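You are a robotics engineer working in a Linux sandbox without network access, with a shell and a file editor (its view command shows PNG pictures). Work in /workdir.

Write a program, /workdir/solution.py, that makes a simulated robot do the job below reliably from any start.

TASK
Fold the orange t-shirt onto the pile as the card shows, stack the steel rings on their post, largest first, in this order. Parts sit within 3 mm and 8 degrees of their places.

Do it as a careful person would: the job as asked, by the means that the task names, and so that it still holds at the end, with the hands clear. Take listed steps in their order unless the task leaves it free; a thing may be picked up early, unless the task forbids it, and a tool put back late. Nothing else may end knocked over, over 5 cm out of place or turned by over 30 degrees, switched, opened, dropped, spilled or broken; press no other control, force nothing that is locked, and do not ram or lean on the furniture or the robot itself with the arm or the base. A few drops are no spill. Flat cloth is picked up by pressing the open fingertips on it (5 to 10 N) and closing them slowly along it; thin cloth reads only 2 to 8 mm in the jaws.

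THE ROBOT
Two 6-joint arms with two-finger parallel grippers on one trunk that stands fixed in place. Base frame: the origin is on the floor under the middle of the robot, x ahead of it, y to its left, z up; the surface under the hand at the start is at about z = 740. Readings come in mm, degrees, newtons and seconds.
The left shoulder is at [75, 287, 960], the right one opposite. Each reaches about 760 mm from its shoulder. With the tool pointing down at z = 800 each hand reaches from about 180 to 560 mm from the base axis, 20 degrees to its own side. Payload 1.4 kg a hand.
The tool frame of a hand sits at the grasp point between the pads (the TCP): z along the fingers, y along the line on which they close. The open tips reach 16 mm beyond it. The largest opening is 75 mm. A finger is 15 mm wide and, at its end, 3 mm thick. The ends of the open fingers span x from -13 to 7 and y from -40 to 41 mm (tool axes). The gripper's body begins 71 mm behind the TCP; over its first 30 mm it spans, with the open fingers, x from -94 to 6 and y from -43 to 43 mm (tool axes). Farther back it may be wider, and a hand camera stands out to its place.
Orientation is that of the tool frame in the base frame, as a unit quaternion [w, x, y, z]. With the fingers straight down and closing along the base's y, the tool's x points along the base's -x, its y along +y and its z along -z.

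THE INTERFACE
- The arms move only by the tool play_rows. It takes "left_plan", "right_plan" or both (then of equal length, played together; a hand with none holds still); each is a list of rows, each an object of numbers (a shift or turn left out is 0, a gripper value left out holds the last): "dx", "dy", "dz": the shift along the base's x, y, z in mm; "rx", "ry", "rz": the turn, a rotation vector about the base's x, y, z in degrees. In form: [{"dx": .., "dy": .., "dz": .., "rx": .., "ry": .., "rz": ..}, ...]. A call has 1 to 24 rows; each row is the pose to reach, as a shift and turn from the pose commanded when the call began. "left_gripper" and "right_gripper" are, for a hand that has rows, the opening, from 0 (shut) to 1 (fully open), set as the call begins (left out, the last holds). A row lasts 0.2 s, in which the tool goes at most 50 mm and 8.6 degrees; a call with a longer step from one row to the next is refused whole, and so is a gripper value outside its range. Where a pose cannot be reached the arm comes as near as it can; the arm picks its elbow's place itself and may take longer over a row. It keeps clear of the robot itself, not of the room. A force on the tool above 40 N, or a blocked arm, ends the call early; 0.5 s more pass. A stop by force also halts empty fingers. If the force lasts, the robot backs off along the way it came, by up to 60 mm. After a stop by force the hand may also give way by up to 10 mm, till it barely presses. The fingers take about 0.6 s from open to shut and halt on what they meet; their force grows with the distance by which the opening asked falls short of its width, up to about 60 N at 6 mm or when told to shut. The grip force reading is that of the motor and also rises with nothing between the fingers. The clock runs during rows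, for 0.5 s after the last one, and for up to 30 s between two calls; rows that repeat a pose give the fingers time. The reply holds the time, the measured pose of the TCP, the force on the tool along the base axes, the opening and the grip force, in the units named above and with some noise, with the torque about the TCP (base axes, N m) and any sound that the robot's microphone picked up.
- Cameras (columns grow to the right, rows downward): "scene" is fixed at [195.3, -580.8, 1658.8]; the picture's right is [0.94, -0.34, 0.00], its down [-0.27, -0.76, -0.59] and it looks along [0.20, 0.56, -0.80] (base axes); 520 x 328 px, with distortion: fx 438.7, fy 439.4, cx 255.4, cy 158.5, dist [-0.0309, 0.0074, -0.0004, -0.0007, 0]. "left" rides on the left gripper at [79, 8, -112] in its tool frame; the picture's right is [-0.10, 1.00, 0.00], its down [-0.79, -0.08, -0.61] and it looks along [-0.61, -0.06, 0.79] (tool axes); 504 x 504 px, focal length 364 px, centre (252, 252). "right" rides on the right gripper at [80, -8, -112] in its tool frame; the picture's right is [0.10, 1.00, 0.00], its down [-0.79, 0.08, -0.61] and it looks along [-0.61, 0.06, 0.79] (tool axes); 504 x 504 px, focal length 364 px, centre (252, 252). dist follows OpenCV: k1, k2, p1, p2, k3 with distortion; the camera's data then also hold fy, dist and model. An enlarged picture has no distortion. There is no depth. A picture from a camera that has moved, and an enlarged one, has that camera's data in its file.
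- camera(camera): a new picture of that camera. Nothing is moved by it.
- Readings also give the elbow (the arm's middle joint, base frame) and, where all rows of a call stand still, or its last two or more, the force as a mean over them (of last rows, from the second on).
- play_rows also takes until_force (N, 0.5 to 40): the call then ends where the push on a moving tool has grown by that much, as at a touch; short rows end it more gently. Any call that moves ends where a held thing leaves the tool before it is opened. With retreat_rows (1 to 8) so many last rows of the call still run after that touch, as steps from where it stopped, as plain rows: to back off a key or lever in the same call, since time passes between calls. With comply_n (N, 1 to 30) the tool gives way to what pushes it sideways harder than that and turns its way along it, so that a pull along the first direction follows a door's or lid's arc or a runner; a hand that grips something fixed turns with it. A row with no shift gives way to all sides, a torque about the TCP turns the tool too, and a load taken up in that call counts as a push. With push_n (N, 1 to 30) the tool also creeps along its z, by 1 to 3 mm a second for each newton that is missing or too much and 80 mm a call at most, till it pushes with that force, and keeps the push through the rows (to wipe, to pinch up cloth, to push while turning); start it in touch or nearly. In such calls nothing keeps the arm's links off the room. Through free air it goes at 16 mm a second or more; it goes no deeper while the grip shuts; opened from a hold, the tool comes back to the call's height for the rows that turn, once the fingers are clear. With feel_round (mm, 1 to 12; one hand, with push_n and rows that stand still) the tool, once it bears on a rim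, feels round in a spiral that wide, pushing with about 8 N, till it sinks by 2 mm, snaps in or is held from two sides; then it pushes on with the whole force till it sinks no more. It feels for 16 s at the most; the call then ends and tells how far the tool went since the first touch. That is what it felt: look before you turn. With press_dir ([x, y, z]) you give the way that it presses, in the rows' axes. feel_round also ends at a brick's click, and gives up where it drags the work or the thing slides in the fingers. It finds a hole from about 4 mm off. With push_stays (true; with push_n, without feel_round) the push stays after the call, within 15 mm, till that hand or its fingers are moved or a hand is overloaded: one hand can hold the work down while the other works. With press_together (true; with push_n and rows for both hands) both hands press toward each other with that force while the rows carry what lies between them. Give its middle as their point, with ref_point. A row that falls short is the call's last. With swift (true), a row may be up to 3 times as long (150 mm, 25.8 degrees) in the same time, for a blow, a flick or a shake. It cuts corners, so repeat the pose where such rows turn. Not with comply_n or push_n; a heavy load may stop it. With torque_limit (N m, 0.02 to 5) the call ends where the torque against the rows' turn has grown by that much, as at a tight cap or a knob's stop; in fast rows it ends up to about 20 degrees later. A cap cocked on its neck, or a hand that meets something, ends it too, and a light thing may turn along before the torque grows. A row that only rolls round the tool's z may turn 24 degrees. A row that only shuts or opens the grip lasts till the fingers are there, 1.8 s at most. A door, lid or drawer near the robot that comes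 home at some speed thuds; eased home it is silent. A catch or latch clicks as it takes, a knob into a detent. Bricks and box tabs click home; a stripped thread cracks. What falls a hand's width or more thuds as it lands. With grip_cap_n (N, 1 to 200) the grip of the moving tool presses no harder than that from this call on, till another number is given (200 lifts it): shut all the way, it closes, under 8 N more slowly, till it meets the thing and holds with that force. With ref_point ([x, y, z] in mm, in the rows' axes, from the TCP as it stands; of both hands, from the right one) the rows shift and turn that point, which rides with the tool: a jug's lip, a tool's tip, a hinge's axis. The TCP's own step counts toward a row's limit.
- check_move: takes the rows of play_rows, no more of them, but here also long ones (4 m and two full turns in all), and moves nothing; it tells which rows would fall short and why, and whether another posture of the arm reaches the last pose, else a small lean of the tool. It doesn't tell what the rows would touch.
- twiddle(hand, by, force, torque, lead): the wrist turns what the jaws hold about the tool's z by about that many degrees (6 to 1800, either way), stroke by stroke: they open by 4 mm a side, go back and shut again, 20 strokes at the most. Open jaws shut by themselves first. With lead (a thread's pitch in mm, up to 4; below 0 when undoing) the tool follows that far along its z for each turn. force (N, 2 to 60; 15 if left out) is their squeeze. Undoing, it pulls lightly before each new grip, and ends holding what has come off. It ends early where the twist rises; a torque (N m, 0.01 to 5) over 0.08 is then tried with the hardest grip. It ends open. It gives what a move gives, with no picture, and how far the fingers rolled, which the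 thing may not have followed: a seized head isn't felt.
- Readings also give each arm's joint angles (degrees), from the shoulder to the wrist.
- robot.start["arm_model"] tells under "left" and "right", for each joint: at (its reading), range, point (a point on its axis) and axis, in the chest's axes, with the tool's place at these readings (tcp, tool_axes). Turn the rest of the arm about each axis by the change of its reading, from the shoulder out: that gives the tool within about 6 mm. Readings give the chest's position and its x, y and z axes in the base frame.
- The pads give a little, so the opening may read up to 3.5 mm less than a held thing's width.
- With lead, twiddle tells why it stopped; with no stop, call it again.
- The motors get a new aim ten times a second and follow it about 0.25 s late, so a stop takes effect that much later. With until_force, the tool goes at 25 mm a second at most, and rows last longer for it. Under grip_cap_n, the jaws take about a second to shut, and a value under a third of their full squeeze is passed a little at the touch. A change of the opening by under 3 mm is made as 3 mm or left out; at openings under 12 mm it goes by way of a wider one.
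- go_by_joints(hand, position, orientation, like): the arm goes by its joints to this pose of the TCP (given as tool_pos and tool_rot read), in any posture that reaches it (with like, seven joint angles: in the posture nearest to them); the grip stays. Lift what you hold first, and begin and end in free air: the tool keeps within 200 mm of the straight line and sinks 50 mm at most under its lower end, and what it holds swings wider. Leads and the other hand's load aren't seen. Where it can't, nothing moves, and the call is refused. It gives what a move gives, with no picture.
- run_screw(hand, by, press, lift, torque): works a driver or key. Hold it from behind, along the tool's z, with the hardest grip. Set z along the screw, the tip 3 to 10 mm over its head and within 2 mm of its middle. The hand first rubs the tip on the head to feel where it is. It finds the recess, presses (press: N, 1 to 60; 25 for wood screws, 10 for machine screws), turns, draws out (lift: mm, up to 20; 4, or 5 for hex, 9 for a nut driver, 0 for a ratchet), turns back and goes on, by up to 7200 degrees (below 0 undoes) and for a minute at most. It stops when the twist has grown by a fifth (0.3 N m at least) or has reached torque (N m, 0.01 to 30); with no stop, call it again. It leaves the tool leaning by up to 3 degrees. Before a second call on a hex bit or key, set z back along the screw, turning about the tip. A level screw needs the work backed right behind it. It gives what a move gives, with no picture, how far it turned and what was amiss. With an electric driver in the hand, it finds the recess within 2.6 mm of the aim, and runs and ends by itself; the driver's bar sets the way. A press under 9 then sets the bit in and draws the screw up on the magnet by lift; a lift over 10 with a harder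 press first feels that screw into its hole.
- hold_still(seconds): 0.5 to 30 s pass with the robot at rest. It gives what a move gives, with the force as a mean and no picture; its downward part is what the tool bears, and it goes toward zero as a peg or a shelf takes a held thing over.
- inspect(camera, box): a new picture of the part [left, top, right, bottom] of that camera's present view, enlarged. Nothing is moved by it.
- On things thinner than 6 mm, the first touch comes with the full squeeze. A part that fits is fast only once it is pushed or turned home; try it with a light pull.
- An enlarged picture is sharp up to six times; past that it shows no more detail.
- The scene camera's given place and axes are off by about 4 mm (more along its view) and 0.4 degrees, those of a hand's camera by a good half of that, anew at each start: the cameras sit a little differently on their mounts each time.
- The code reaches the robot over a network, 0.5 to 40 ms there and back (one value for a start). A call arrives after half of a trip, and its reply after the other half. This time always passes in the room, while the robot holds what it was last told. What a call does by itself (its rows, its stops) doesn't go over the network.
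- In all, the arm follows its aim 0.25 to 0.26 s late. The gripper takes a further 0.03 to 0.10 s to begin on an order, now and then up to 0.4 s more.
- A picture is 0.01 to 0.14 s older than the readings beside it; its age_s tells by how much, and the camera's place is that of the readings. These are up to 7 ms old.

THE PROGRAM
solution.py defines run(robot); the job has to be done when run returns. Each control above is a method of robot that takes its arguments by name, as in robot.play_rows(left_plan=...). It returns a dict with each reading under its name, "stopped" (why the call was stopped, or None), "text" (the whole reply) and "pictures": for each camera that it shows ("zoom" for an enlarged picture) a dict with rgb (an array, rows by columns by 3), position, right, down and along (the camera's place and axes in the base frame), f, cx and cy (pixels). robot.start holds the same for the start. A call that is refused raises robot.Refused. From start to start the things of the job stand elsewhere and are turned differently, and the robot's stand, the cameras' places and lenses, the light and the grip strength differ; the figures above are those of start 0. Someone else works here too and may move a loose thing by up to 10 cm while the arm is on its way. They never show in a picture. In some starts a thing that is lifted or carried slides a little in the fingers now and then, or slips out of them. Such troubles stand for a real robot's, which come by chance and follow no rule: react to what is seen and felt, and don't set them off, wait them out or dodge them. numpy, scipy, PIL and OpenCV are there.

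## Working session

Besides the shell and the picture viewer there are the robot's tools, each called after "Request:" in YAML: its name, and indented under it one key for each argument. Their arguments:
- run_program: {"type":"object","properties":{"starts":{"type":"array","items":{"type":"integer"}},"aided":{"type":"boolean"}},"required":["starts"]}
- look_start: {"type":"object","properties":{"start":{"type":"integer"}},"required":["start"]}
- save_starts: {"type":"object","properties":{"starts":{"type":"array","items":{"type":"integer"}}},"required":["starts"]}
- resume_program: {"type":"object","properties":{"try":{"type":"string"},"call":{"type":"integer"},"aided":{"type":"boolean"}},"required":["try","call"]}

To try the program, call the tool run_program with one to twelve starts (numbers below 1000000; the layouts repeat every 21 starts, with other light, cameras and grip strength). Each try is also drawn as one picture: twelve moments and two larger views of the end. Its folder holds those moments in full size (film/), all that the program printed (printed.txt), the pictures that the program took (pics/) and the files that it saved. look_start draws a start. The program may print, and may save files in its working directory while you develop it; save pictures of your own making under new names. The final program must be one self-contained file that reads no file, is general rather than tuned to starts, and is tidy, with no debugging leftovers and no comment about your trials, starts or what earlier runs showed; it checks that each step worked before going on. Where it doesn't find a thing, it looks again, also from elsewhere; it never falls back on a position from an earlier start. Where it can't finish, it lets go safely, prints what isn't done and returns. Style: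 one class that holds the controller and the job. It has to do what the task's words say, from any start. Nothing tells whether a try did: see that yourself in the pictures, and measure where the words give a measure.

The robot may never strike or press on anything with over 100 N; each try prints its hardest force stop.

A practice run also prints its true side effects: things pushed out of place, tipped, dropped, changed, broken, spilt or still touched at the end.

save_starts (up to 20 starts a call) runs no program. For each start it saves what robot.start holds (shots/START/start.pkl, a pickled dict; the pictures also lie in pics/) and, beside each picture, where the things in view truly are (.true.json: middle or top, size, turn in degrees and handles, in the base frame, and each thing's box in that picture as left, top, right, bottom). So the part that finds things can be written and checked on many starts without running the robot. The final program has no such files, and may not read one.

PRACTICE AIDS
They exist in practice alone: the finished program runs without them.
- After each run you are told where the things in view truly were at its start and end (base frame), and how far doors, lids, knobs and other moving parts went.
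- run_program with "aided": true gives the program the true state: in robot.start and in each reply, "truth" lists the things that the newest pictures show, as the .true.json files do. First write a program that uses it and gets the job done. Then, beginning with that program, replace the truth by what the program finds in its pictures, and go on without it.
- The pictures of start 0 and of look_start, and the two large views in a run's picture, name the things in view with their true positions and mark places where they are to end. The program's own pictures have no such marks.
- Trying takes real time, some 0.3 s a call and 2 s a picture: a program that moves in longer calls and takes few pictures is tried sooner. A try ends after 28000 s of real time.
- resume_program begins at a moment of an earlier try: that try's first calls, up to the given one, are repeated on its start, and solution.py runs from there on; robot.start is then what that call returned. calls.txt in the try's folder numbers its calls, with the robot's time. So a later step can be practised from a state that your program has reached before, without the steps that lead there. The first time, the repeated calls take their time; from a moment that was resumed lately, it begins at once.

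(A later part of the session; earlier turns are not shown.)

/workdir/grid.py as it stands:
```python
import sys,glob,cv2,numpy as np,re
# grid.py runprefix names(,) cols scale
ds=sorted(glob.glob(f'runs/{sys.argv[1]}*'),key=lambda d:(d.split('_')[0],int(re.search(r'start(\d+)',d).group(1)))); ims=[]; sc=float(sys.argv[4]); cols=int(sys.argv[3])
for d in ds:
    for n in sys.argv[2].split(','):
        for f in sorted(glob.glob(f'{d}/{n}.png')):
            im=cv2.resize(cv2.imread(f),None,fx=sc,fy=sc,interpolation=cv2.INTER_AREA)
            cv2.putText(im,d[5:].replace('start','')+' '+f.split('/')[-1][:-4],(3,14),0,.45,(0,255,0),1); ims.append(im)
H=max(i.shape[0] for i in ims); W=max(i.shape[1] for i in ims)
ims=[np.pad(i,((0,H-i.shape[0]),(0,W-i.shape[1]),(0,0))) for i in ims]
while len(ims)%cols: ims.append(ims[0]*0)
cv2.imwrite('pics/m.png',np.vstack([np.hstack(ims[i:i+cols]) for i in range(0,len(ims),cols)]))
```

Request:
run_program:
  starts: [0,30,47,76,98,116,133,163,187,191,214,249]
  aided: true

```text
start 0: the program ran to its end; ended at 204 s after 97 calls; force stops 0; side effects: none; picture: runs/011_start0/film.png
truly, at the start (base frame, mm): orange t-shirt middle [415.0, 296.0, 742.0], its own corners (two of the hem, then the upper outer ends) [[185.0, 127.0, 742.0], [182.0, 460.0, 742.0], [527.0, 550.0, 743.0], [533.0, 45.0, 743.0]], the middle of its top edge [618.0, 298.0, 742.0], 100% lying open; large ballast ring middle [538.0, -168.0, 746.0], turned -92.0 degrees; medium ballast ring middle [569.0, -41.0, 746.0], turned -77.0 degrees; small ballast ring middle [487.0, -257.0, 746.0], turned 135.0 degrees; tiny ballast ring middle [605.0, -239.0, 746.0], turned 64.0 degrees; brown carton left bottom flap middle [250.0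, -560.0, 748.0], turned to 0.0 degrees (shut 90.0, open 0.0); probe box middle [230.0, -360.0, 755.0], turned -87.0 degrees; brown carton left wall middle [335.0, -560.0, 748.0], turned to 2.0 degrees (shut 90.0, open 0.0); gauge block box middle [320.0, -360.0, 754.0], turned -94.0 degrees; brown carton front bottom flap middle [246.0, -595.0, 742.0], turned to 0.0 degrees (shut 90.0, open 0.0); brown carton middle [335.0, -595.0, 742.0], turned -90.0 degrees; load cell box middle [410.0, -360.0, 760.0], turned -85.0 degrees; brown carton left top flap middle [420.0, -560.0, 748.0], turned to 0.0 degrees (shut 90.0, open 0.0); brown carton front top flap middle [424.0, -595.0, 742.0], turned to 0.0 degrees (shut 90.0, open 0.0); brown carton back bottom flap middle [246.0, -745.0, 751.0], turned to 0.0 degrees (shut 90.0, open 0.0); folded orange t-shirt middle [288.0, -175.0, 771.0], turned -87.0 degrees
truly, at the end (base frame, mm): orange t-shirt middle [348.0, -112.0, 795.0], its own corners (two of the hem, then the upper outer ends) [[379.0, -37.0, 742.0], [371.0, -107.0, 783.0], [449.0, -117.0, 741.0], [365.0, -121.0, 795.0]], the middle of its top edge [407.0, -97.0, 748.0], 19% lying open; large ballast ring middle [538.0, -168.0, 746.0], turned -92.0 degrees; medium ballast ring middle [569.0, -41.0, 746.0], turned -77.0 degrees; small ballast ring middle [487.0, -257.0, 746.0], turned 135.0 degrees; tiny ballast ring middle [605.0, -239.0, 746.0], turned 64.0 degrees; folded orange t-shirt middle [288.0, -175.0, 771.0], turned -87.0 degrees; folded orange t-shirt middle [299.0, -170.0, 750.0], turned -90.0 degrees; gauge block box middle [320.0, -360.0, 754.0], turned -94.0 degrees; probe box middle [230.0, -360.0, 755.0], turned -87.0 degrees; load cell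 box middle [410.0, -360.0, 760.0], turned -85.0 degrees; address label middle [560.0, -380.0, 815.0], turned -90.0 degrees; label feeder middle [586.0, -380.0, 777.0], turned -90.0 degrees
truly, parts that move: brown carton left bottom flap turns from 90 (shut) to 0 (open) degrees: 0 at the start, 0 to 0 on the way, 0 at the end; brown carton left wall turns from 90 (shut) to 0 (open) degrees: 2 at the start, 2 to 2 on the way, 2 at the end; brown carton front bottom flap turns from 90 (shut) to 0 (open) degrees: 0 at the start, 0 to 0 on the way, 0 at the end; brown carton left top flap turns from 90 (shut) to 0 (open) degrees: 0 at the start, 0 to 0 on the way, 0 at the end; brown carton front top flap turns from 90 (shut) to 0 (open) degrees: 0 at the start, 0 to 0 on the way, 0 at the end; brown carton back bottom flap turns from 90 (shut) to 0 (open) degrees: 0 at the start, 0 to 0 on the way, 0 at the end

start 30: the program ran to its end; ended at 196 s after 92 calls; force stops 0; side effects: none; picture: runs/011_start30/film.png
truly, at the start (base frame, mm): orange t-shirt middle [412.0, 244.0, 742.0], its own corners (two of the hem, then the upper outer ends) [[181.0, 77.0, 742.0], [181.0, 410.0, 742.0], [527.0, 496.0, 743.0], [527.0, -8.0, 743.0]], the middle of its top edge [615.0, 244.0, 742.0], 100% lying open; large ballast ring middle [488.0, -303.0, 746.0], turned 11.0 degrees; medium ballast ring middle [598.0, -114.0, 746.0], turned 55.0 degrees; small ballast ring middle [600.0, -321.0, 746.0], turned -139.0 degrees; tiny ballast ring middle [522.0, -193.0, 746.0], turned 9.0 degrees; folded orange t-shirt middle [289.0, -177.0, 771.0], turned -85.0 degrees; folded orange t-shirt middle [301.0, -170.0, 750.0], turned -88.0 degrees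; gauge block box middle [320.0, -410.0, 754.0], turned -94.0 degrees; load cell box middle [410.0, -410.0, 760.0], turned -85.0 degrees; probe box middle [230.0, -410.0, 755.0], turned -87.0 degrees; address label middle [560.0, -430.0, 815.0], turned -90.0 degrees; label feeder middle [586.0, -430.0, 777.0], turned -90.0 degrees; folding card middle [740.0, -171.0, 834.0], turned -94.0 degrees
truly, at the end (base frame, mm): orange t-shirt middle [273.0, -170.0, 792.0], its own corners (two of the hem, then the upper outer ends) [[369.0, -83.0, 791.0], [381.0, -274.0, 748.0], [334.0, -176.0, 787.0], [306.0, -196.0, 791.0]], the middle of its top edge [376.0, -143.0, 788.0], 30% lying open; large ballast ring middle [488.0, -303.0, 746.0], turned 11.0 degrees; medium ballast ring middle [598.0, -114.0, 746.0], turned 55.0 degrees; small ballast ring middle [600.0, -321.0, 746.0], turned -139.0 degrees; tiny ballast ring middle [522.0, -193.0, 746.0], turned 9.0 degrees; folded orange t-shirt middle [289.0, -177.0, 771.0], turned -85.0 degrees; folded orange t-shirt middle [301.0, -170.0, 750.0], turned -88.0 degrees; probe box middle [230.0, -410.0, 755.0], turned -87.0 degrees; gauge block box middle [320.0, -410.0, 754.0], turned -94.0 degrees; load cell box middle [410.0, -410.0, 760.0], turned -85.0 degrees; address label middle [560.0, -430.0, 815.0], turned -90.0 degrees; label feeder middle [586.0, -430.0, 777.0], turned -90.0 degrees
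truly, parts that move: brown carton left wall turns from 90 (shut) to 0 (open) degrees: 2 at the start, 2 to 2 on the way, 2 at the end; brown carton left top flap turns from 90 (shut) to 0 (open) degrees: 0 at the start, 0 to 0 on the way, 0 at the end

start 47: the program ran to its end; ended at 211 s after 92 calls; force stops 0; side effects: none; picture: runs/011_start47/film.png
truly, at the start (base frame, mm): orange t-shirt middle [458.0, 316.0, 742.0], its own corners (two of the hem, then the upper outer ends) [[232.0, 142.0, 742.0], [221.0, 475.0, 742.0], [564.0, 572.0, 743.0], [581.0, 68.0, 743.0]], the middle of its top edge [661.0, 323.0, 742.0], 100% lying open; large ballast ring middle [480.0, -180.0, 746.0], turned -90.0 degrees; medium ballast ring middle [602.0, -74.0, 746.0], turned 22.0 degrees; small ballast ring middle [553.0, -212.0, 746.0], turned 129.0 degrees; tiny ballast ring middle [671.0, -268.0, 746.0], turned 53.0 degrees; brown carton left bottom flap middle [250.0, -560.0, 748.0], turned to 0.0 degrees (shut 90.0, open 0.0); probe box middle [230.0, -360.0, 755.0], turned -87.0 degrees; brown carton left wall middle [335.0, -560.0, 748.0], turned to 2.0 degrees (shut 90.0, open 0.0); brown carton front bottom flap middle [246.0, -595.0, 742.0], turned to 0.0 degrees (shut 90.0, open 0.0); gauge block box middle [320.0, -360.0, 754.0], turned -94.0 degrees; folded orange t-shirt middle [285.0, -98.0, 771.0], turned -88.0 degrees; brown carton middle [335.0, -595.0, 742.0], turned -90.0 degrees; folded orange t-shirt middle [295.0, -94.0, 750.0], turned -91.0 degrees; load cell box middle [410.0, -360.0, 760.0], turned -85.0 degrees; brown carton left top flap middle [420.0, -560.0, 748.0], turned to 0.0 degrees (shut 90.0, open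 0.0); brown carton front top flap middle [424.0, -595.0, 742.0], turned to 0.0 degrees (shut 90.0, open 0.0)
truly, at the end (base frame, mm): orange t-shirt middle [319.0, -60.0, 797.0], its own corners (two of the hem, then the upper outer ends) [[373.0, -33.0, 789.0], [378.0, -135.0, 783.0], [430.0, -68.0, 743.0], [329.0, -99.0, 796.0]], the middle of its top edge [393.0, -31.0, 776.0], 25% lying open; large ballast ring middle [480.0, -180.0, 746.0], turned -90.0 degrees; medium ballast ring middle [602.0, -74.0, 746.0], turned 22.0 degrees; small ballast ring middle [553.0, -212.0, 746.0], turned 129.0 degrees; tiny ballast ring middle [671.0, -268.0, 746.0], turned 53.0 degrees; folded orange t-shirt middle [285.0, -98.0, 771.0], turned -88.0 degrees; folded orange t-shirt middle [295.0, -94.0, 750.0], turned -91.0 degrees; gauge block box middle [320.0, -360.0, 754.0], turned -94.0 degrees; probe box middle [230.0, -360.0, 755.0], turned -87.0 degrees; load cell box middle [410.0, -360.0, 760.0], turned -85.0 degrees; address label middle [560.0, -380.0, 815.0], turned -90.0 degrees; label feeder middle [586.0, -380.0, 777.0], turned -90.0 degrees
truly, parts that move: brown carton left bottom flap turns from 90 (shut) to 0 (open) degrees: 0 at the start, 0 to 0 on the way, 0 at the end; brown carton left wall turns from 90 (shut) to 0 (open) degrees: 2 at the start, 2 to 2 on the way, 2 at the end; brown carton front bottom flap turns from 90 (shut) to 0 (open) degrees: 0 at the start, 0 to 0 on the way, 0 at the end; brown carton left top flap turns from 90 (shut) to 0 (open) degrees: 0 at the start, 0 to 0 on the way, 0 at the end; brown carton front top flap turns from 90 (shut) to 0 (open) degrees: 0 at the start, 0 to 0 on the way, 0 at the end

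start 76: the program ran to its end; ended at 204 s after 95 calls; force stops 0; side effects: none; picture: runs/011_start76/film.png
truly, at the start (base frame, mm): orange t-shirt middle [422.0, 263.0, 742.0], its own corners (two of the hem, then the upper outer ends) [[208.0, 74.0, 742.0], [175.0, 406.0, 742.0], [512.0, 525.0, 743.0], [561.0, 23.0, 743.0]], the middle of its top edge [624.0, 282.0, 742.0], 100% lying open; large ballast ring middle [539.0, -214.0, 746.0], turned 6.0 degrees; medium ballast ring middle [605.0, -102.0, 746.0], turned -100.0 degrees; small ballast ring middle [545.0, -324.0, 746.0], turned 140.0 degrees; tiny ballast ring middle [471.0, -325.0, 746.0], turned -75.0 degrees; folded orange t-shirt middle [295.0, -171.0, 771.0], turned -89.0 degrees; folded orange t-shirt middle [305.0, -167.0, 750.0], turned -92.0 degrees; gauge block box middle [320.0, -410.0, 754.0], turned -94.0 degrees; load cell box middle [410.0, -410.0, 760.0], turned -85.0 degrees; probe box middle [230.0, -410.0, 755.0], turned -87.0 degrees; address label middle [560.0, -430.0, 815.0], turned -90.0 degrees; label feeder middle [586.0, -430.0, 777.0], turned -90.0 degrees; brown carton left wall middle [335.0, -610.0, 748.0], turned to 2.0 degrees (shut 90.0, open 0.0); folding card middle [738.0, -195.0, 834.0], turned -88.0 degrees
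truly, at the end (base frame, mm): orange t-shirt middle [276.0, -168.0, 792.0], its own corners (two of the hem, then the upper outer ends) [[352.0, -48.0, 760.0], [378.0, -266.0, 758.0], [304.0, -122.0, 797.0], [297.0, -193.0, 791.0]], the middle of its top edge [395.0, -171.0, 783.0], 30% lying open; large ballast ring middle [539.0, -214.0, 746.0], turned 6.0 degrees; medium ballast ring middle [605.0, -102.0, 746.0], turned -100.0 degrees; small ballast ring middle [545.0, -324.0, 746.0], turned 140.0 degrees; tiny ballast ring middle [471.0, -325.0, 746.0], turned -75.0 degrees; folded orange t-shirt middle [295.0, -171.0, 771.0], turned -89.0 degrees; folded orange t-shirt middle [305.0, -167.0, 750.0], turned -92.0 degrees; probe box middle [230.0, -410.0, 755.0], turned -87.0 degrees; gauge block box middle [320.0, -410.0, 754.0], turned -94.0 degrees; load cell box middle [410.0, -410.0, 760.0], turned -85.0 degrees; address label middle [560.0, -430.0, 815.0], turned -90.0 degrees; label feeder middle [586.0, -430.0, 777.0], turned -90.0 degrees
truly, parts that move: brown carton left wall turns from 90 (shut) to 0 (open) degrees: 2 at the start, 2 to 2 on the way, 2 at the end; brown carton left bottom flap turns from 90 (shut) to 0 (open) degrees: 0 at the start, 0 to 0 on the way, 0 at the end; brown carton left top flap turns from 90 (shut) to 0 (open) degrees: 0 at the start, 0 to 0 on the way, 0 at the end

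start 98: the program crashed; ended at 234 s after 101 calls; force stops 0; side effects: none; picture: runs/011_start98/film.png
truly, at the start (base frame, mm): orange t-shirt middle [409.0, 221.0, 742.0], its own corners (two of the hem, then the upper outer ends) [[189.0, 40.0, 742.0], [167.0, 373.0, 742.0], [507.0, 481.0, 743.0], [540.0, -23.0, 743.0]], the middle of its top edge [611.0, 234.0, 742.0], 100% lying open; large ballast ring middle [552.0, -105.0, 746.0], turned 111.0 degrees; medium ballast ring middle [530.0, -307.0, 746.0], turned 14.0 degrees; small ballast ring middle [604.0, -299.0, 746.0], turned 34.0 degrees; tiny ballast ring middle [606.0, -206.0, 746.0], turned -111.0 degrees; folded orange t-shirt middle [290.0, -202.0, 771.0], turned -89.0 degrees; folded orange t-shirt middle [300.0, -198.0, 750.0], turned -92.0 degrees; gauge block box middle [320.0, -410.0, 754.0], turned -94.0 degrees; load cell box middle [410.0, -410.0, 760.0], turned -85.0 degrees; probe box middle [230.0, -410.0, 755.0], turned -87.0 degrees; address label middle [560.0, -430.0, 815.0], turned -90.0 degrees; label feeder middle [586.0, -430.0, 777.0], turned -90.0 degrees
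truly, at the end (base frame, mm): orange t-shirt middle [359.0, 164.0, 752.0], its own corners (two of the hem, then the upper outer ends) [[287.0, 372.0, 744.0], [338.0, 324.0, 755.0], [373.0, 77.0, 754.0], [216.0, 58.0, 744.0]], the middle of its top edge [458.0, 39.0, 742.0], 47% lying open; large ballast ring middle [552.0, -105.0, 746.0], turned 111.0 degrees; medium ballast ring middle [530.0, -307.0, 746.0], turned 14.0 degrees; small ballast ring middle [604.0, -299.0, 746.0], turned 34.0 degrees; tiny ballast ring middle [606.0, -206.0, 746.0], turned -111.0 degrees; folded orange t-shirt middle [290.0, -202.0, 771.0], turned -89.0 degrees; folded orange t-shirt middle [300.0, -198.0, 750.0], turned -92.0 degrees; address label middle [560.0, -430.0, 815.0], turned -90.0 degrees; folding card middle [749.0, -177.0, 834.0], turned -91.0 degrees; gauge block box middle [320.0, -410.0, 754.0], turned -94.0 degrees
truly, parts that move: brown carton left bottom flap turns from 90 (shut) to 0 (open) degrees: 0 at the start, 0 to 0 on the way, 0 at the end; brown carton left wall turns from 90 (shut) to 0 (open) degrees: 2 at the start, 2 to 2 on the way, 2 at the end; brown carton front bottom flap turns from 90 (shut) to 0 (open) degrees: 0 at the start, 0 to 0 on the way, 0 at the end
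Traceback (most recent call last):
  File "solution.py", line 468, in run
    b.turnover(q,**TURN[k//2]); b.result('o6'); b.side('o7')
                                                ~~~~~~^^^^^^
  File "solution.py", line 454, in side
    s.travel({H:(A(pc[0]-10,pc[1]+260,850),attitude(-90,0,32))},0,hold=1,point=Z3); save(name+'.png',s.cam(H)['rgb'])
    ~~~~~~~~^^^^^^^^^^^^^^^^^^^^^^^^^^^^^^^^^^^^^^^^^^^^^^^^^^^^^^^^^^^^^^^^^^^^^^
  File "solution.py", line 226, in travel
    done = self.drive(goals, width, hold)
  File "solution.py", line 184, in drive
    return self.send(rows, width, **options)
           ~~~~~~~~~^^^^^^^^^^^^^^^^^^^^^^^^
  File "solution.py", line 156, in send
    reply = self.call('play_rows', **options)
  File "solution.py", line 270, in call
    r=Job.call(s,name,**a); s.n+=1
  File "solution.py", line 63, in call
    reply = getattr(self.robot, name)(**arguments)
Refused: row 5 steps farther than a row can; nothing moved

start 116: the program crashed; ended at 207 s after 87 calls; force stops 0; side effects: dummy tee is still touched; picture: runs/011_start116/film.png
truly, at the start (base frame, mm): orange t-shirt middle [424.0, 227.0, 742.0], its own corners (two of the hem, then the upper outer ends) [[204.0, 46.0, 742.0], [182.0, 378.0, 742.0], [522.0, 487.0, 743.0], [555.0, -17.0, 743.0]], the middle of its top edge [626.0, 241.0, 742.0], 100% lying open; large ballast ring middle [491.0, -247.0, 746.0], turned -111.0 degrees; medium ballast ring middle [591.0, -194.0, 746.0], turned -174.0 degrees; small ballast ring middle [594.0, -306.0, 746.0], turned -123.0 degrees; tiny ballast ring middle [520.0, -316.0, 746.0], turned -101.0 degrees; probe box middle [230.0, -460.0, 755.0], turned -87.0 degrees; gauge block box middle [320.0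, -460.0, 754.0], turned -94.0 degrees; brown carton left bottom flap middle [250.0, -660.0, 748.0], turned to 0.0 degrees (shut 90.0, open 0.0); load cell box middle [410.0, -460.0, 760.0], turned -85.0 degrees; brown carton left wall middle [335.0, -660.0, 748.0], turned to 2.0 degrees (shut 90.0, open 0.0); brown carton front bottom flap middle [246.0, -695.0, 742.0], turned to 0.0 degrees (shut 90.0, open 0.0); brown carton middle [335.0, -695.0, 742.0], turned -90.0 degrees; folded orange t-shirt middle [293.0, -240.0, 771.0], turned -88.0 degrees; brown carton left top flap middle [420.0, -660.0, 748.0], turned to 0.0 degrees (shut 90.0, open 0.0); folded orange t-shirt middle [303.0, -235.0, 750.0], turned -91.0 degrees; brown carton front top flap middle [424.0, -695.0, 742.0], turned to 0.0 degrees (shut 90.0, open 0.0)
truly, at the end (base frame, mm): orange t-shirt middle [406.0, 168.0, 746.0], its own corners (two of the hem, then the upper outer ends) [[239.0, 9.0, 747.0], [159.0, 190.0, 758.0], [428.0, 157.0, 764.0], [513.0, 169.0, 754.0]], the middle of its top edge [598.0, 235.0, 742.0], 61% lying open; large ballast ring middle [491.0, -247.0, 746.0], turned -111.0 degrees; medium ballast ring middle [591.0, -194.0, 746.0], turned -174.0 degrees; small ballast ring middle [594.0, -306.0, 746.0], turned -123.0 degrees; tiny ballast ring middle [520.0, -316.0, 746.0], turned -101.0 degrees; folding card middle [748.0, -222.0, 834.0], turned -91.0 degrees
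truly, parts that move: brown carton left bottom flap turns from 90 (shut) to 0 (open) degrees: 0 at the start, 0 to 0 on the way, 0 at the end; brown carton left wall turns from 90 (shut) to 0 (open) degrees: 2 at the start, 2 to 2 on the way, 2 at the end; brown carton front bottom flap turns from 90 (shut) to 0 (open) degrees: 0 at the start, 0 to 0 on the way, 0 at the end; brown carton left top flap turns from 90 (shut) to 0 (open) degrees: 0 at the start, 0 to 0 on the way, 0 at the end; brown carton front top flap turns from 90 (shut) to 0 (open) degrees: 0 at the start, 0 to 0 on the way, 0 at the end
Traceback (most recent call last):
  File "solution.py", line 468, in run
    b.turnover(q,**TURN[k//2]); b.result('o6'); b.side('o7')
    ~~~~~~~~~~^^^^^^^^^^^^^^^^
  File "solution.py", line 438, in turnover
    s.path([s.pair(c1+(far-c1)*k/14+1040*UP,yaw+(py-yaw)*k/14,half) for k in range(1,15)],hold=2); s.logs('over')
    ~~~~~~^^^^^^^^^^^^^^^^^^^^^^^^^^^^^^^^^^^^^^^^^^^^^^^^^^^^^^^^^^^^^^^^^^^^^^^^^^^^^^^^^^^^^^^
  File "solution.py", line 405, in path
    def path(s,poses,width=None,**o): return s.follow({h:[p[h] for p in poses] for h in BOTH},width,**o)
                                             ~~~~~~~~^^^^^^^^^^^^^^^^^^^^^^^^^^^^^^^^^^^^^^^^^^^^^^^^^^^
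  File "solution.py", line 194, in follow
    return self.drive(goals, width, hold, **options)
           ~~~~~~~~~~^^^^^^^^^^^^^^^^^^^^^^^^^^^^^^^
  File "solution.py", line 184, in drive
    return self.send(rows, width, **options)
           ~~~~~~~~~^^^^^^^^^^^^^^^^^^^^^^^^
  File "solution.py", line 156, in send
    reply = self.call('play_rows', **options)
  File "solution.py", line 270, in call
    r=Job.call(s,name,**a); s.n+=1
  File "solution.py", line 63, in call
    reply = getattr(self.robot, name)(**arguments)
Refused: row 3 steps farther than a row can; nothing moved

start 133: the program ran to its end; ended at 205 s after 99 calls; force stops 0; side effects: none; picture: runs/011_start133/film.png
truly, at the start (base frame, mm): orange t-shirt middle [421.0, 270.0, 742.0], its own corners (two of the hem, then the upper outer ends) [[202.0, 88.0, 742.0], [178.0, 420.0, 742.0], [518.0, 530.0, 743.0], [553.0, 27.0, 743.0]], the middle of its top edge [623.0, 285.0, 742.0], 100% lying open; large ballast ring middle [614.0, -129.0, 746.0], turned -100.0 degrees; medium ballast ring middle [569.0, -46.0, 746.0], turned 90.0 degrees; small ballast ring middle [477.0, 10.0, 746.0], turned 97.0 degrees; tiny ballast ring middle [400.0, -273.0, 746.0], turned -11.0 degrees; folded orange t-shirt middle [287.0, -106.0, 771.0], turned -88.0 degrees; folded orange t-shirt middle [298.0, -101.0, 750.0], turned -90.0 degrees; gauge block box middle [320.0, -360.0, 754.0], turned -94.0 degrees; load cell box middle [410.0, -360.0, 760.0], turned -85.0 degrees; address label middle [560.0, -380.0, 815.0], turned -90.0 degrees; label feeder middle [586.0, -380.0, 777.0], turned -90.0 degrees
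truly, at the end (base frame, mm): orange t-shirt middle [420.0, 140.0, 766.0], its own corners (two of the hem, then the upper outer ends) [[359.0, 180.0, 742.0], [339.0, 72.0, 742.0], [425.0, 142.0, 741.0], [378.0, 115.0, 781.0]], the middle of its top edge [372.0, 162.0, 742.0], 21% lying open; large ballast ring middle [614.0, -129.0, 746.0], turned -100.0 degrees; medium ballast ring middle [569.0, -46.0, 746.0], turned 90.0 degrees; small ballast ring middle [475.0, 10.0, 746.0], turned 98.0 degrees; tiny ballast ring middle [400.0, -273.0, 746.0], turned -11.0 degrees; folded orange t-shirt middle [287.0, -106.0, 771.0], turned -88.0 degrees; folded orange t-shirt middle [298.0, -101.0, 750.0], turned -90.0 degrees; folding card middle [739.0, -105.0, 834.0], turned -90.0 degrees

start 163: the program ran to its end; ended at 237 s after 101 calls; force stops 2, the hardest at 40 N; side effects: none; picture: runs/011_start163/film.png
truly, at the start (base frame, mm): orange t-shirt middle [435.0, 258.0, 742.0], its own corners (two of the hem, then the upper outer ends) [[214.0, 78.0, 742.0], [194.0, 410.0, 742.0], [534.0, 517.0, 743.0], [566.0, 14.0, 743.0]], the middle of its top edge [637.0, 271.0, 742.0], 100% lying open; large ballast ring middle [538.0, -285.0, 746.0], turned -8.0 degrees; medium ballast ring middle [595.0, -79.0, 746.0], turned -169.0 degrees; small ballast ring middle [619.0, -290.0, 746.0], turned -112.0 degrees; tiny ballast ring middle [569.0, -182.0, 746.0], turned 118.0 degrees; probe box middle [230.0, -410.0, 755.0], turned -87.0 degrees; gauge block box middle [320.0, -410.0, 754.0], turned -94.0 degrees; brown carton left bottom flap middle [250.0, -610.0, 748.0], turned to 0.0 degrees (shut 90.0, open 0.0); brown carton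 left wall middle [335.0, -610.0, 748.0], turned to 2.0 degrees (shut 90.0, open 0.0); brown carton front bottom flap middle [246.0, -645.0, 742.0], turned to 0.0 degrees (shut 90.0, open 0.0); load cell box middle [410.0, -410.0, 760.0], turned -85.0 degrees; brown carton middle [335.0, -645.0, 742.0], turned -90.0 degrees; brown carton left top flap middle [420.0, -610.0, 748.0], turned to 0.0 degrees (shut 90.0, open 0.0); brown carton front top flap middle [424.0, -645.0, 742.0], turned to 0.0 degrees (shut 90.0, open 0.0); folded orange t-shirt middle [297.0, -204.0, 771.0], turned -89.0 degrees; address label middle [560.0, -430.0, 815.0], turned -90.0 degrees
truly, at the end (base frame, mm): orange t-shirt middle [450.0, 192.0, 749.0], its own corners (two of the hem, then the upper outer ends) [[306.0, 17.0, 742.0], [206.0, 256.0, 747.0], [560.0, 203.0, 780.0], [591.0, 177.0, 760.0]], the middle of its top edge [638.0, 193.0, 742.0], 57% lying open; large ballast ring middle [538.0, -285.0, 746.0], turned -8.0 degrees; medium ballast ring middle [595.0, -79.0, 746.0], turned -169.0 degrees; small ballast ring middle [619.0, -290.0, 746.0], turned -112.0 degrees; tiny ballast ring middle [569.0, -182.0, 746.0], turned 118.0 degrees; folded orange t-shirt middle [297.0, -204.0, 771.0], turned -89.0 degrees; folded orange t-shirt middle [307.0, -200.0, 750.0], turned -92.0 degrees; address label middle [560.0, -430.0, 815.0], turned -90.0 degrees; load cell box middle [410.0, -410.0, 760.0], turned -85.0 degrees; gauge block box middle [320.0, -410.0, 754.0], turned -94.0 degrees; label feeder middle [586.0, -430.0, 777.0], turned -90.0 degrees; probe box middle [230.0, -410.0, 755.0], turned -87.0 degrees; folding card middle [751.0, -189.0, 834.0], turned -90.0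 degrees
truly, parts that move: brown carton left bottom flap turns from 90 (shut) to 0 (open) degrees: 0 at the start, 0 to 0 on the way, 0 at the end; brown carton left wall turns from 90 (shut) to 0 (open) degrees: 2 at the start, 2 to 2 on the way, 2 at the end; brown carton front bottom flap turns from 90 (shut) to 0 (open) degrees: 0 at the start, 0 to 0 on the way, 0 at the end; brown carton left top flap turns from 90 (shut) to 0 (open) degrees: 0 at the start, 0 to 0 on the way, 0 at the end; brown carton front top flap turns from 90 (shut) to 0 (open) degrees: 0 at the start, 0 to 0 on the way, 0 at the end

start 187: the program crashed; ended at 180 s after 81 calls; force stops 0; side effects: dummy tee is still touched; picture: runs/011_start187/film.png
truly, at the start (base frame, mm): orange t-shirt middle [415.0, 208.0, 742.0], its own corners (two of the hem, then the upper outer ends) [[191.0, 32.0, 742.0], [177.0, 365.0, 742.0], [519.0, 465.0, 743.0], [540.0, -39.0, 743.0]], the middle of its top edge [618.0, 217.0, 742.0], 100% lying open; large ballast ring middle [540.0, -295.0, 746.0], turned -19.0 degrees; medium ballast ring middle [658.0, -5.0, 746.0], turned -61.0 degrees; small ballast ring middle [620.0, -196.0, 746.0], turned 16.0 degrees; tiny ballast ring middle [490.0, -411.0, 746.0], turned -135.0 degrees; probe box middle [230.0, -460.0, 755.0], turned -87.0 degrees; gauge block box middle [320.0, -460.0, 754.0], turned -94.0 degrees; brown carton left bottom flap middle [250.0, -660.0, 748.0], turned to 0.0 degrees (shut 90.0, open 0.0); load cell box middle [410.0, -460.0, 760.0], turned -85.0 degrees; brown carton left wall middle [335.0, -660.0, 748.0], turned to 2.0 degrees (shut 90.0, open 0.0); brown carton front bottom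 flap middle [246.0, -695.0, 742.0], turned to 0.0 degrees (shut 90.0, open 0.0); folded orange t-shirt middle [305.0, -255.0, 771.0], turned -84.0 degrees; brown carton middle [335.0, -695.0, 742.0], turned -90.0 degrees; brown carton left top flap middle [420.0, -660.0, 748.0], turned to 0.0 degrees (shut 90.0, open 0.0); folded orange t-shirt middle [317.0, -246.0, 750.0], turned -86.0 degrees; address label middle [560.0, -480.0, 815.0], turned -90.0 degrees
truly, at the end (base frame, mm): orange t-shirt middle [329.0, 196.0, 751.0], its own corners (two of the hem, then the upper outer ends) [[239.0, 249.0, 758.0], [220.0, 119.0, 767.0], [298.0, 233.0, 749.0], [310.0, 168.0, 753.0]], the middle of its top edge [218.0, 206.0, 742.0], 28% lying open; large ballast ring middle [540.0, -295.0, 746.0], turned -19.0 degrees; medium ballast ring middle [658.0, -5.0, 746.0], turned -61.0 degrees; tiny ballast ring middle [490.0, -411.0, 746.0], turned -135.0 degrees; folded orange t-shirt middle [317.0, -246.0, 750.0], turned -86.0 degrees; folded orange t-shirt middle [305.0, -255.0, 771.0], turned -84.0 degrees; folding card middle [739.0, -205.0, 834.0], turned -90.0 degrees
truly, parts that move: brown carton left bottom flap turns from 90 (shut) to 0 (open) degrees: 0 at the start, 0 to 0 on the way, 0 at the end; brown carton left wall turns from 90 (shut) to 0 (open) degrees: 2 at the start, 2 to 2 on the way, 2 at the end; brown carton front bottom flap turns from 90 (shut) to 0 (open) degrees: 0 at the start, 0 to 0 on the way, 0 at the end; brown carton left top flap turns from 90 (shut) to 0 (open) degrees: 0 at the start, 0 to 0 on the way, 0 at the end
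Traceback (most recent call last):
  File "solution.py", line 468, in run
    b.turnover(q,**TURN[k//2]); b.result('o6'); b.side('o7')
    ~~~~~~~~~~^^^^^^^^^^^^^^^^
  File "solution.py", line 436, in turnover
    s.path([s.pair(c-U*50*(k/12)**2+(745+295*k/12)*UP,yaw,half,t*(1-k/12),p+(22-p)*k/12) for k in range(1,13)]); s.logs('hang')
    ~~~~~~^^^^^^^^^^^^^^^^^^^^^^^^^^^^^^^^^^^^^^^^^^^^^^^^^^^^^^^^^^^^^^^^^^^^^^^^^^^^^^^^^^^^^^^^^^^^^^^^^^^^^
  File "solution.py", line 405, in path
    def path(s,poses,width=None,**o): return s.follow({h:[p[h] for p in poses] for h in BOTH},width,**o)
                                             ~~~~~~~~^^^^^^^^^^^^^^^^^^^^^^^^^^^^^^^^^^^^^^^^^^^^^^^^^^^
  File "solution.py", line 194, in follow
    return self.drive(goals, width, hold, **options)
           ~~~~~~~~~~^^^^^^^^^^^^^^^^^^^^^^^^^^^^^^^
  File "solution.py", line 184, in drive
    return self.send(rows, width, **options)
           ~~~~~~~~~^^^^^^^^^^^^^^^^^^^^^^^^
  File "solution.py", line 156, in send
    reply = self.call('play_rows', **options)
  File "solution.py", line 270, in call
    r=Job.call(s,name,**a); s.n+=1
  File "solution.py", line 63, in call
    reply = getattr(self.robot, name)(**arguments)
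Refused: row 13 steps farther than a row can; nothing moved

start 191: the program ran to its end; ended at 234 s after 102 calls; force stops 2, the hardest at 48 N; side effects: dummy tee is still touched; picture: runs/011_start191/film.png
truly, at the start (base frame, mm): orange t-shirt middle [416.0, 297.0, 742.0], its own corners (two of the hem, then the upper outer ends) [[207.0, 103.0, 742.0], [166.0, 434.0, 742.0], [499.0, 561.0, 743.0], [561.0, 60.0, 743.0]], the middle of its top edge [617.0, 321.0, 742.0], 100% lying open; large ballast ring middle [490.0, -164.0, 746.0], turned -93.0 degrees; medium ballast ring middle [565.0, -47.0, 746.0], turned 99.0 degrees; small ballast ring middle [403.0, 33.0, 746.0], turned -107.0 degrees; tiny ballast ring middle [532.0, -236.0, 746.0], turned 107.0 degrees; probe box middle [230.0, -360.0, 755.0], turned -87.0 degrees; brown carton left bottom flap middle [250.0, -560.0, 748.0], turned to 0.0 degrees (shut 90.0, open 0.0); gauge block box middle [320.0, -360.0, 754.0], turned -94.0 degrees; brown carton left wall middle [335.0, -560.0, 748.0], turned to 2.0 degrees (shut 90.0, open 0.0); brown carton front bottom flap middle [246.0, -595.0, 742.0], turned to 0.0 degrees (shut 90.0, open 0.0); brown carton middle [335.0, -595.0, 742.0], turned -90.0 degrees; load cell box middle [410.0, -360.0, 760.0], turned -85.0 degrees; brown carton left top flap middle [420.0, -560.0, 748.0], turned to 0.0 degrees (shut 90.0, open 0.0); brown carton front top flap middle [424.0, -595.0, 742.0], turned to 0.0 degrees (shut 90.0, open 0.0); address label middle [560.0, -380.0, 815.0], turned -90.0 degrees; folded orange t-shirt middle [288.0, -162.0, 771.0], turned -86.0 degrees
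truly, at the end (base frame, mm): orange t-shirt middle [267.0, -99.0, 792.0], its own corners (two of the hem, then the upper outer ends) [[409.0, -70.0, 743.0], [397.0, -120.0, 787.0], [221.0, -140.0, 828.0], [370.0, -131.0, 812.0]], the middle of its top edge [244.0, -61.0, 790.0], 23% lying open; large ballast ring middle [490.0, -164.0, 746.0], turned -93.0 degrees; medium ballast ring middle [618.0, -50.0, 746.0], turned 75.0 degrees; small ballast ring middle [403.0, 33.0, 746.0], turned -107.0 degrees; tiny ballast ring middle [532.0, -236.0, 746.0], turned 107.0 degrees; folded orange t-shirt middle [288.0, -162.0, 771.0], turned -86.0 degrees; folded orange t-shirt middle [300.0, -155.0, 750.0], turned -88.0 degrees; probe box middle [230.0, -360.0, 755.0], turned -87.0 degrees; gauge block box middle [320.0, -360.0, 754.0], turned -94.0 degrees; load cell box middle [410.0, -360.0, 760.0], turned -85.0 degrees; address label middle [560.0, -380.0, 815.0], turned -90.0 degrees; brown carton left bottom flap middle [250.0, -560.0, 748.0], turned to 0.0 degrees (shut 90.0, open 0.0); brown carton left wall middle [335.0, -560.0, 748.0], turned to 2.0 degrees (shut 90.0, open 0.0); label feeder middle [586.0, -380.0, 777.0], turned -90.0 degrees
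truly, parts that move: brown carton left bottom flap turns from 90 (shut) to 0 (open) degrees: 0 at the start, 0 to 0 on the way, 0 at the end; brown carton left wall turns from 90 (shut) to 0 (open) degrees: 2 at the start, 2 to 2 on the way, 2 at the end; brown carton front bottom flap turns from 90 (shut) to 0 (open) degrees: 0 at the start, 0 to 0 on the way, 0 at the end; brown carton left top flap turns from 90 (shut) to 0 (open) degrees: 0 at the start, 0 to 0 on the way, 0 at the end; brown carton front top flap turns from 90 (shut) to 0 (open) degrees: 0 at the start, 0 to 0 on the way, 0 at the end

start 214: the program ran to its end; ended at 213 s after 96 calls; force stops 0; side effects: none; picture: runs/011_start214/film.png
truly, at the start (base frame, mm): orange t-shirt middle [446.0, 179.0, 742.0], its own corners (two of the hem, then the upper outer ends) [[228.0, -4.0, 742.0], [203.0, 328.0, 742.0], [542.0, 440.0, 743.0], [580.0, -64.0, 743.0]], the middle of its top edge [648.0, 195.0, 742.0], 100% lying open; large ballast ring middle [530.0, -280.0, 746.0], turned -90.0 degrees; medium ballast ring middle [640.0, -117.0, 746.0], turned 70.0 degrees; small ballast ring middle [604.0, -238.0, 746.0], turned 67.0 degrees; tiny ballast ring middle [541.0, -379.0, 746.0], turned 68.0 degrees; folded orange t-shirt middle [341.0, -236.0, 771.0], turned -87.0 degrees; folded orange t-shirt middle [352.0, -230.0, 750.0], turned -90.0 degrees; gauge block box middle [370.0, -460.0, 754.0], turned -94.0 degrees; probe box middle [280.0, -460.0, 755.0], turned -87.0 degrees; load cell box middle [460.0, -460.0, 760.0], turned -85.0 degrees; address label middle [610.0, -480.0, 815.0], turned -90.0 degrees; label feeder middle [636.0, -480.0, 777.0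], turned -90.0 degrees
truly, at the end (base frame, mm): orange t-shirt middle [347.0, -218.0, 797.0], its own corners (two of the hem, then the upper outer ends) [[331.0, -110.0, 742.0], [364.0, -214.0, 790.0], [329.0, -291.0, 782.0], [367.0, -142.0, 782.0]], the middle of its top edge [332.0, -341.0, 767.0], 31% lying open; large ballast ring middle [530.0, -280.0, 746.0], turned -90.0 degrees; medium ballast ring middle [640.0, -117.0, 746.0], turned 70.0 degrees; small ballast ring middle [604.0, -238.0, 746.0], turned 67.0 degrees; tiny ballast ring middle [541.0, -379.0, 746.0], turned 68.0 degrees; folded orange t-shirt middle [341.0, -236.0, 771.0], turned -87.0 degrees; folded orange t-shirt middle [352.0, -230.0, 750.0], turned -90.0 degrees; probe box middle [280.0, -460.0, 755.0], turned -87.0 degrees; gauge block box middle [370.0, -460.0, 754.0], turned -94.0 degrees; load cell box middle [460.0, -460.0, 760.0], turned -85.0 degrees; address label middle [610.0, -480.0, 815.0], turned -90.0 degrees; label feeder middle [636.0, -480.0, 777.0], turned -90.0 degrees; brown carton left bottom flap middle [300.0, -660.0, 748.0], turned to 0.0 degrees (shut 90.0, open 0.0); brown carton left wall middle [385.0, -660.0, 748.0], turned to 2.0 degrees (shut 90.0, open 0.0)
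truly, parts that move: brown carton left bottom flap turns from 90 (shut) to 0 (open) degrees: 0 at the start, 0 to 0 on the way, 0 at the end; brown carton left wall turns from 90 (shut) to 0 (open) degrees: 2 at the start, 2 to 2 on the way, 2 at the end; brown carton front bottom flap turns from 90 (shut) to 0 (open) degrees: 0 at the start, 0 to 0 on the way, 0 at the end; brown carton left top flap turns from 90 (shut) to 0 (open) degrees: 0 at the start, 0 to 0 on the way, 0 at the end

start 249: the program ran to its end; ended at 204 s after 96 calls; force stops 0; side effects: dummy tee is still touched; picture: runs/011_start249/film.png
truly, at the start (base frame, mm): orange t-shirt middle [429.0, 319.0, 742.0], its own corners (two of the hem, then the upper outer ends) [[205.0, 143.0, 742.0], [190.0, 476.0, 742.0], [533.0, 577.0, 743.0], [555.0, 72.0, 743.0]], the middle of its top edge [632.0, 328.0, 742.0], 100% lying open; large ballast ring middle [500.0, -172.0, 746.0], turned -149.0 degrees; medium ballast ring middle [581.0, -50.0, 746.0], turned 150.0 degrees; small ballast ring middle [587.0, -274.0, 746.0], turned 142.0 degrees; tiny ballast ring middle [490.0, 4.0, 746.0], turned -142.0 degrees; brown carton left bottom flap middle [250.0, -560.0, 748.0], turned to 0.0 degrees (shut 90.0, open 0.0); probe box middle [230.0, -360.0, 755.0], turned -87.0 degrees; brown carton left wall middle [335.0, -560.0, 748.0], turned to 2.0 degrees (shut 90.0, open 0.0); gauge block box middle [320.0, -360.0, 754.0], turned -94.0 degrees; brown carton front bottom flap middle [246.0, -595.0, 742.0], turned to 0.0 degrees (shut 90.0, open 0.0); brown carton middle [335.0, -595.0, 742.0], turned -90.0 degrees; load cell box middle [410.0, -360.0, 760.0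], turned -85.0 degrees; brown carton left top flap middle [420.0, -560.0, 748.0], turned to 0.0 degrees (shut 90.0, open 0.0); brown carton front top flap middle [424.0, -595.0, 742.0], turned to 0.0 degrees (shut 90.0, open 0.0); folded orange t-shirt middle [295.0, -117.0, 771.0], turned -96.0 degrees; address label middle [560.0, -380.0, 815.0], turned -90.0 degrees
truly, at the end (base frame, mm): orange t-shirt middle [279.0, -95.0, 788.0], its own corners (two of the hem, then the upper outer ends) [[369.0, -48.0, 783.0], [295.0, -190.0, 783.0], [298.0, -106.0, 788.0], [379.0, -43.0, 797.0]], the middle of its top edge [390.0, -107.0, 791.0], 35% lying open; large ballast ring middle [500.0, -172.0, 746.0], turned -149.0 degrees; medium ballast ring middle [581.0, -50.0, 746.0], turned 150.0 degrees; small ballast ring middle [587.0, -274.0, 746.0], turned 142.0 degrees; tiny ballast ring middle [490.0, 4.0, 746.0], turned -142.0 degrees; folded orange t-shirt middle [295.0, -117.0, 771.0], turned -96.0 degrees; folded orange t-shirt middle [305.0, -120.0, 750.0], turned -99.0 degrees; probe box middle [230.0, -360.0, 755.0], turned -87.0 degrees; gauge block box middle [320.0, -360.0, 754.0], turned -94.0 degrees; load cell box middle [410.0, -360.0, 760.0], turned -85.0 degrees; address label middle [560.0, -380.0, 815.0], turned -90.0 degrees; label feeder middle [586.0, -380.0, 777.0], turned -90.0 degrees
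truly, parts that move: brown carton left bottom flap turns from 90 (shut) to 0 (open) degrees: 0 at the start, 0 to 0 on the way, 0 at the end; brown carton left wall turns from 90 (shut) to 0 (open) degrees: 2 at the start, 2 to 2 on the way, 2 at the end; brown carton front bottom flap turns from 90 (shut) to 0 (open) degrees: 0 at the start, 0 to 0 on the way, 0 at the end; brown carton left top flap turns from 90 (shut) to 0 (open) degrees: 0 at the start, 0 to 0 on the way, 0 at the end; brown carton front top flap turns from 90 (shut) to 0 (open) degrees: 0 at the start, 0 to 0 on the way, 0 at the end
```

```bash
cd /workdir; python3 grid.py 011 o2,o3,o4,o5 12 0.4; grep -c NOTE runs/011*/log.txt
```

```text
runs/011_start0/log.txt:97
runs/011_start116/log.txt:86
runs/011_start133/log.txt:99
runs/011_start163/log.txt:101
runs/011_start187/log.txt:80
runs/011_start191/log.txt:102
runs/011_start214/log.txt:96
runs/011_start249/log.txt:96
runs/011_start30/log.txt:92
runs/011_start47/log.txt:92
runs/011_start76/log.txt:95
runs/011_start98/log.txt:100
```

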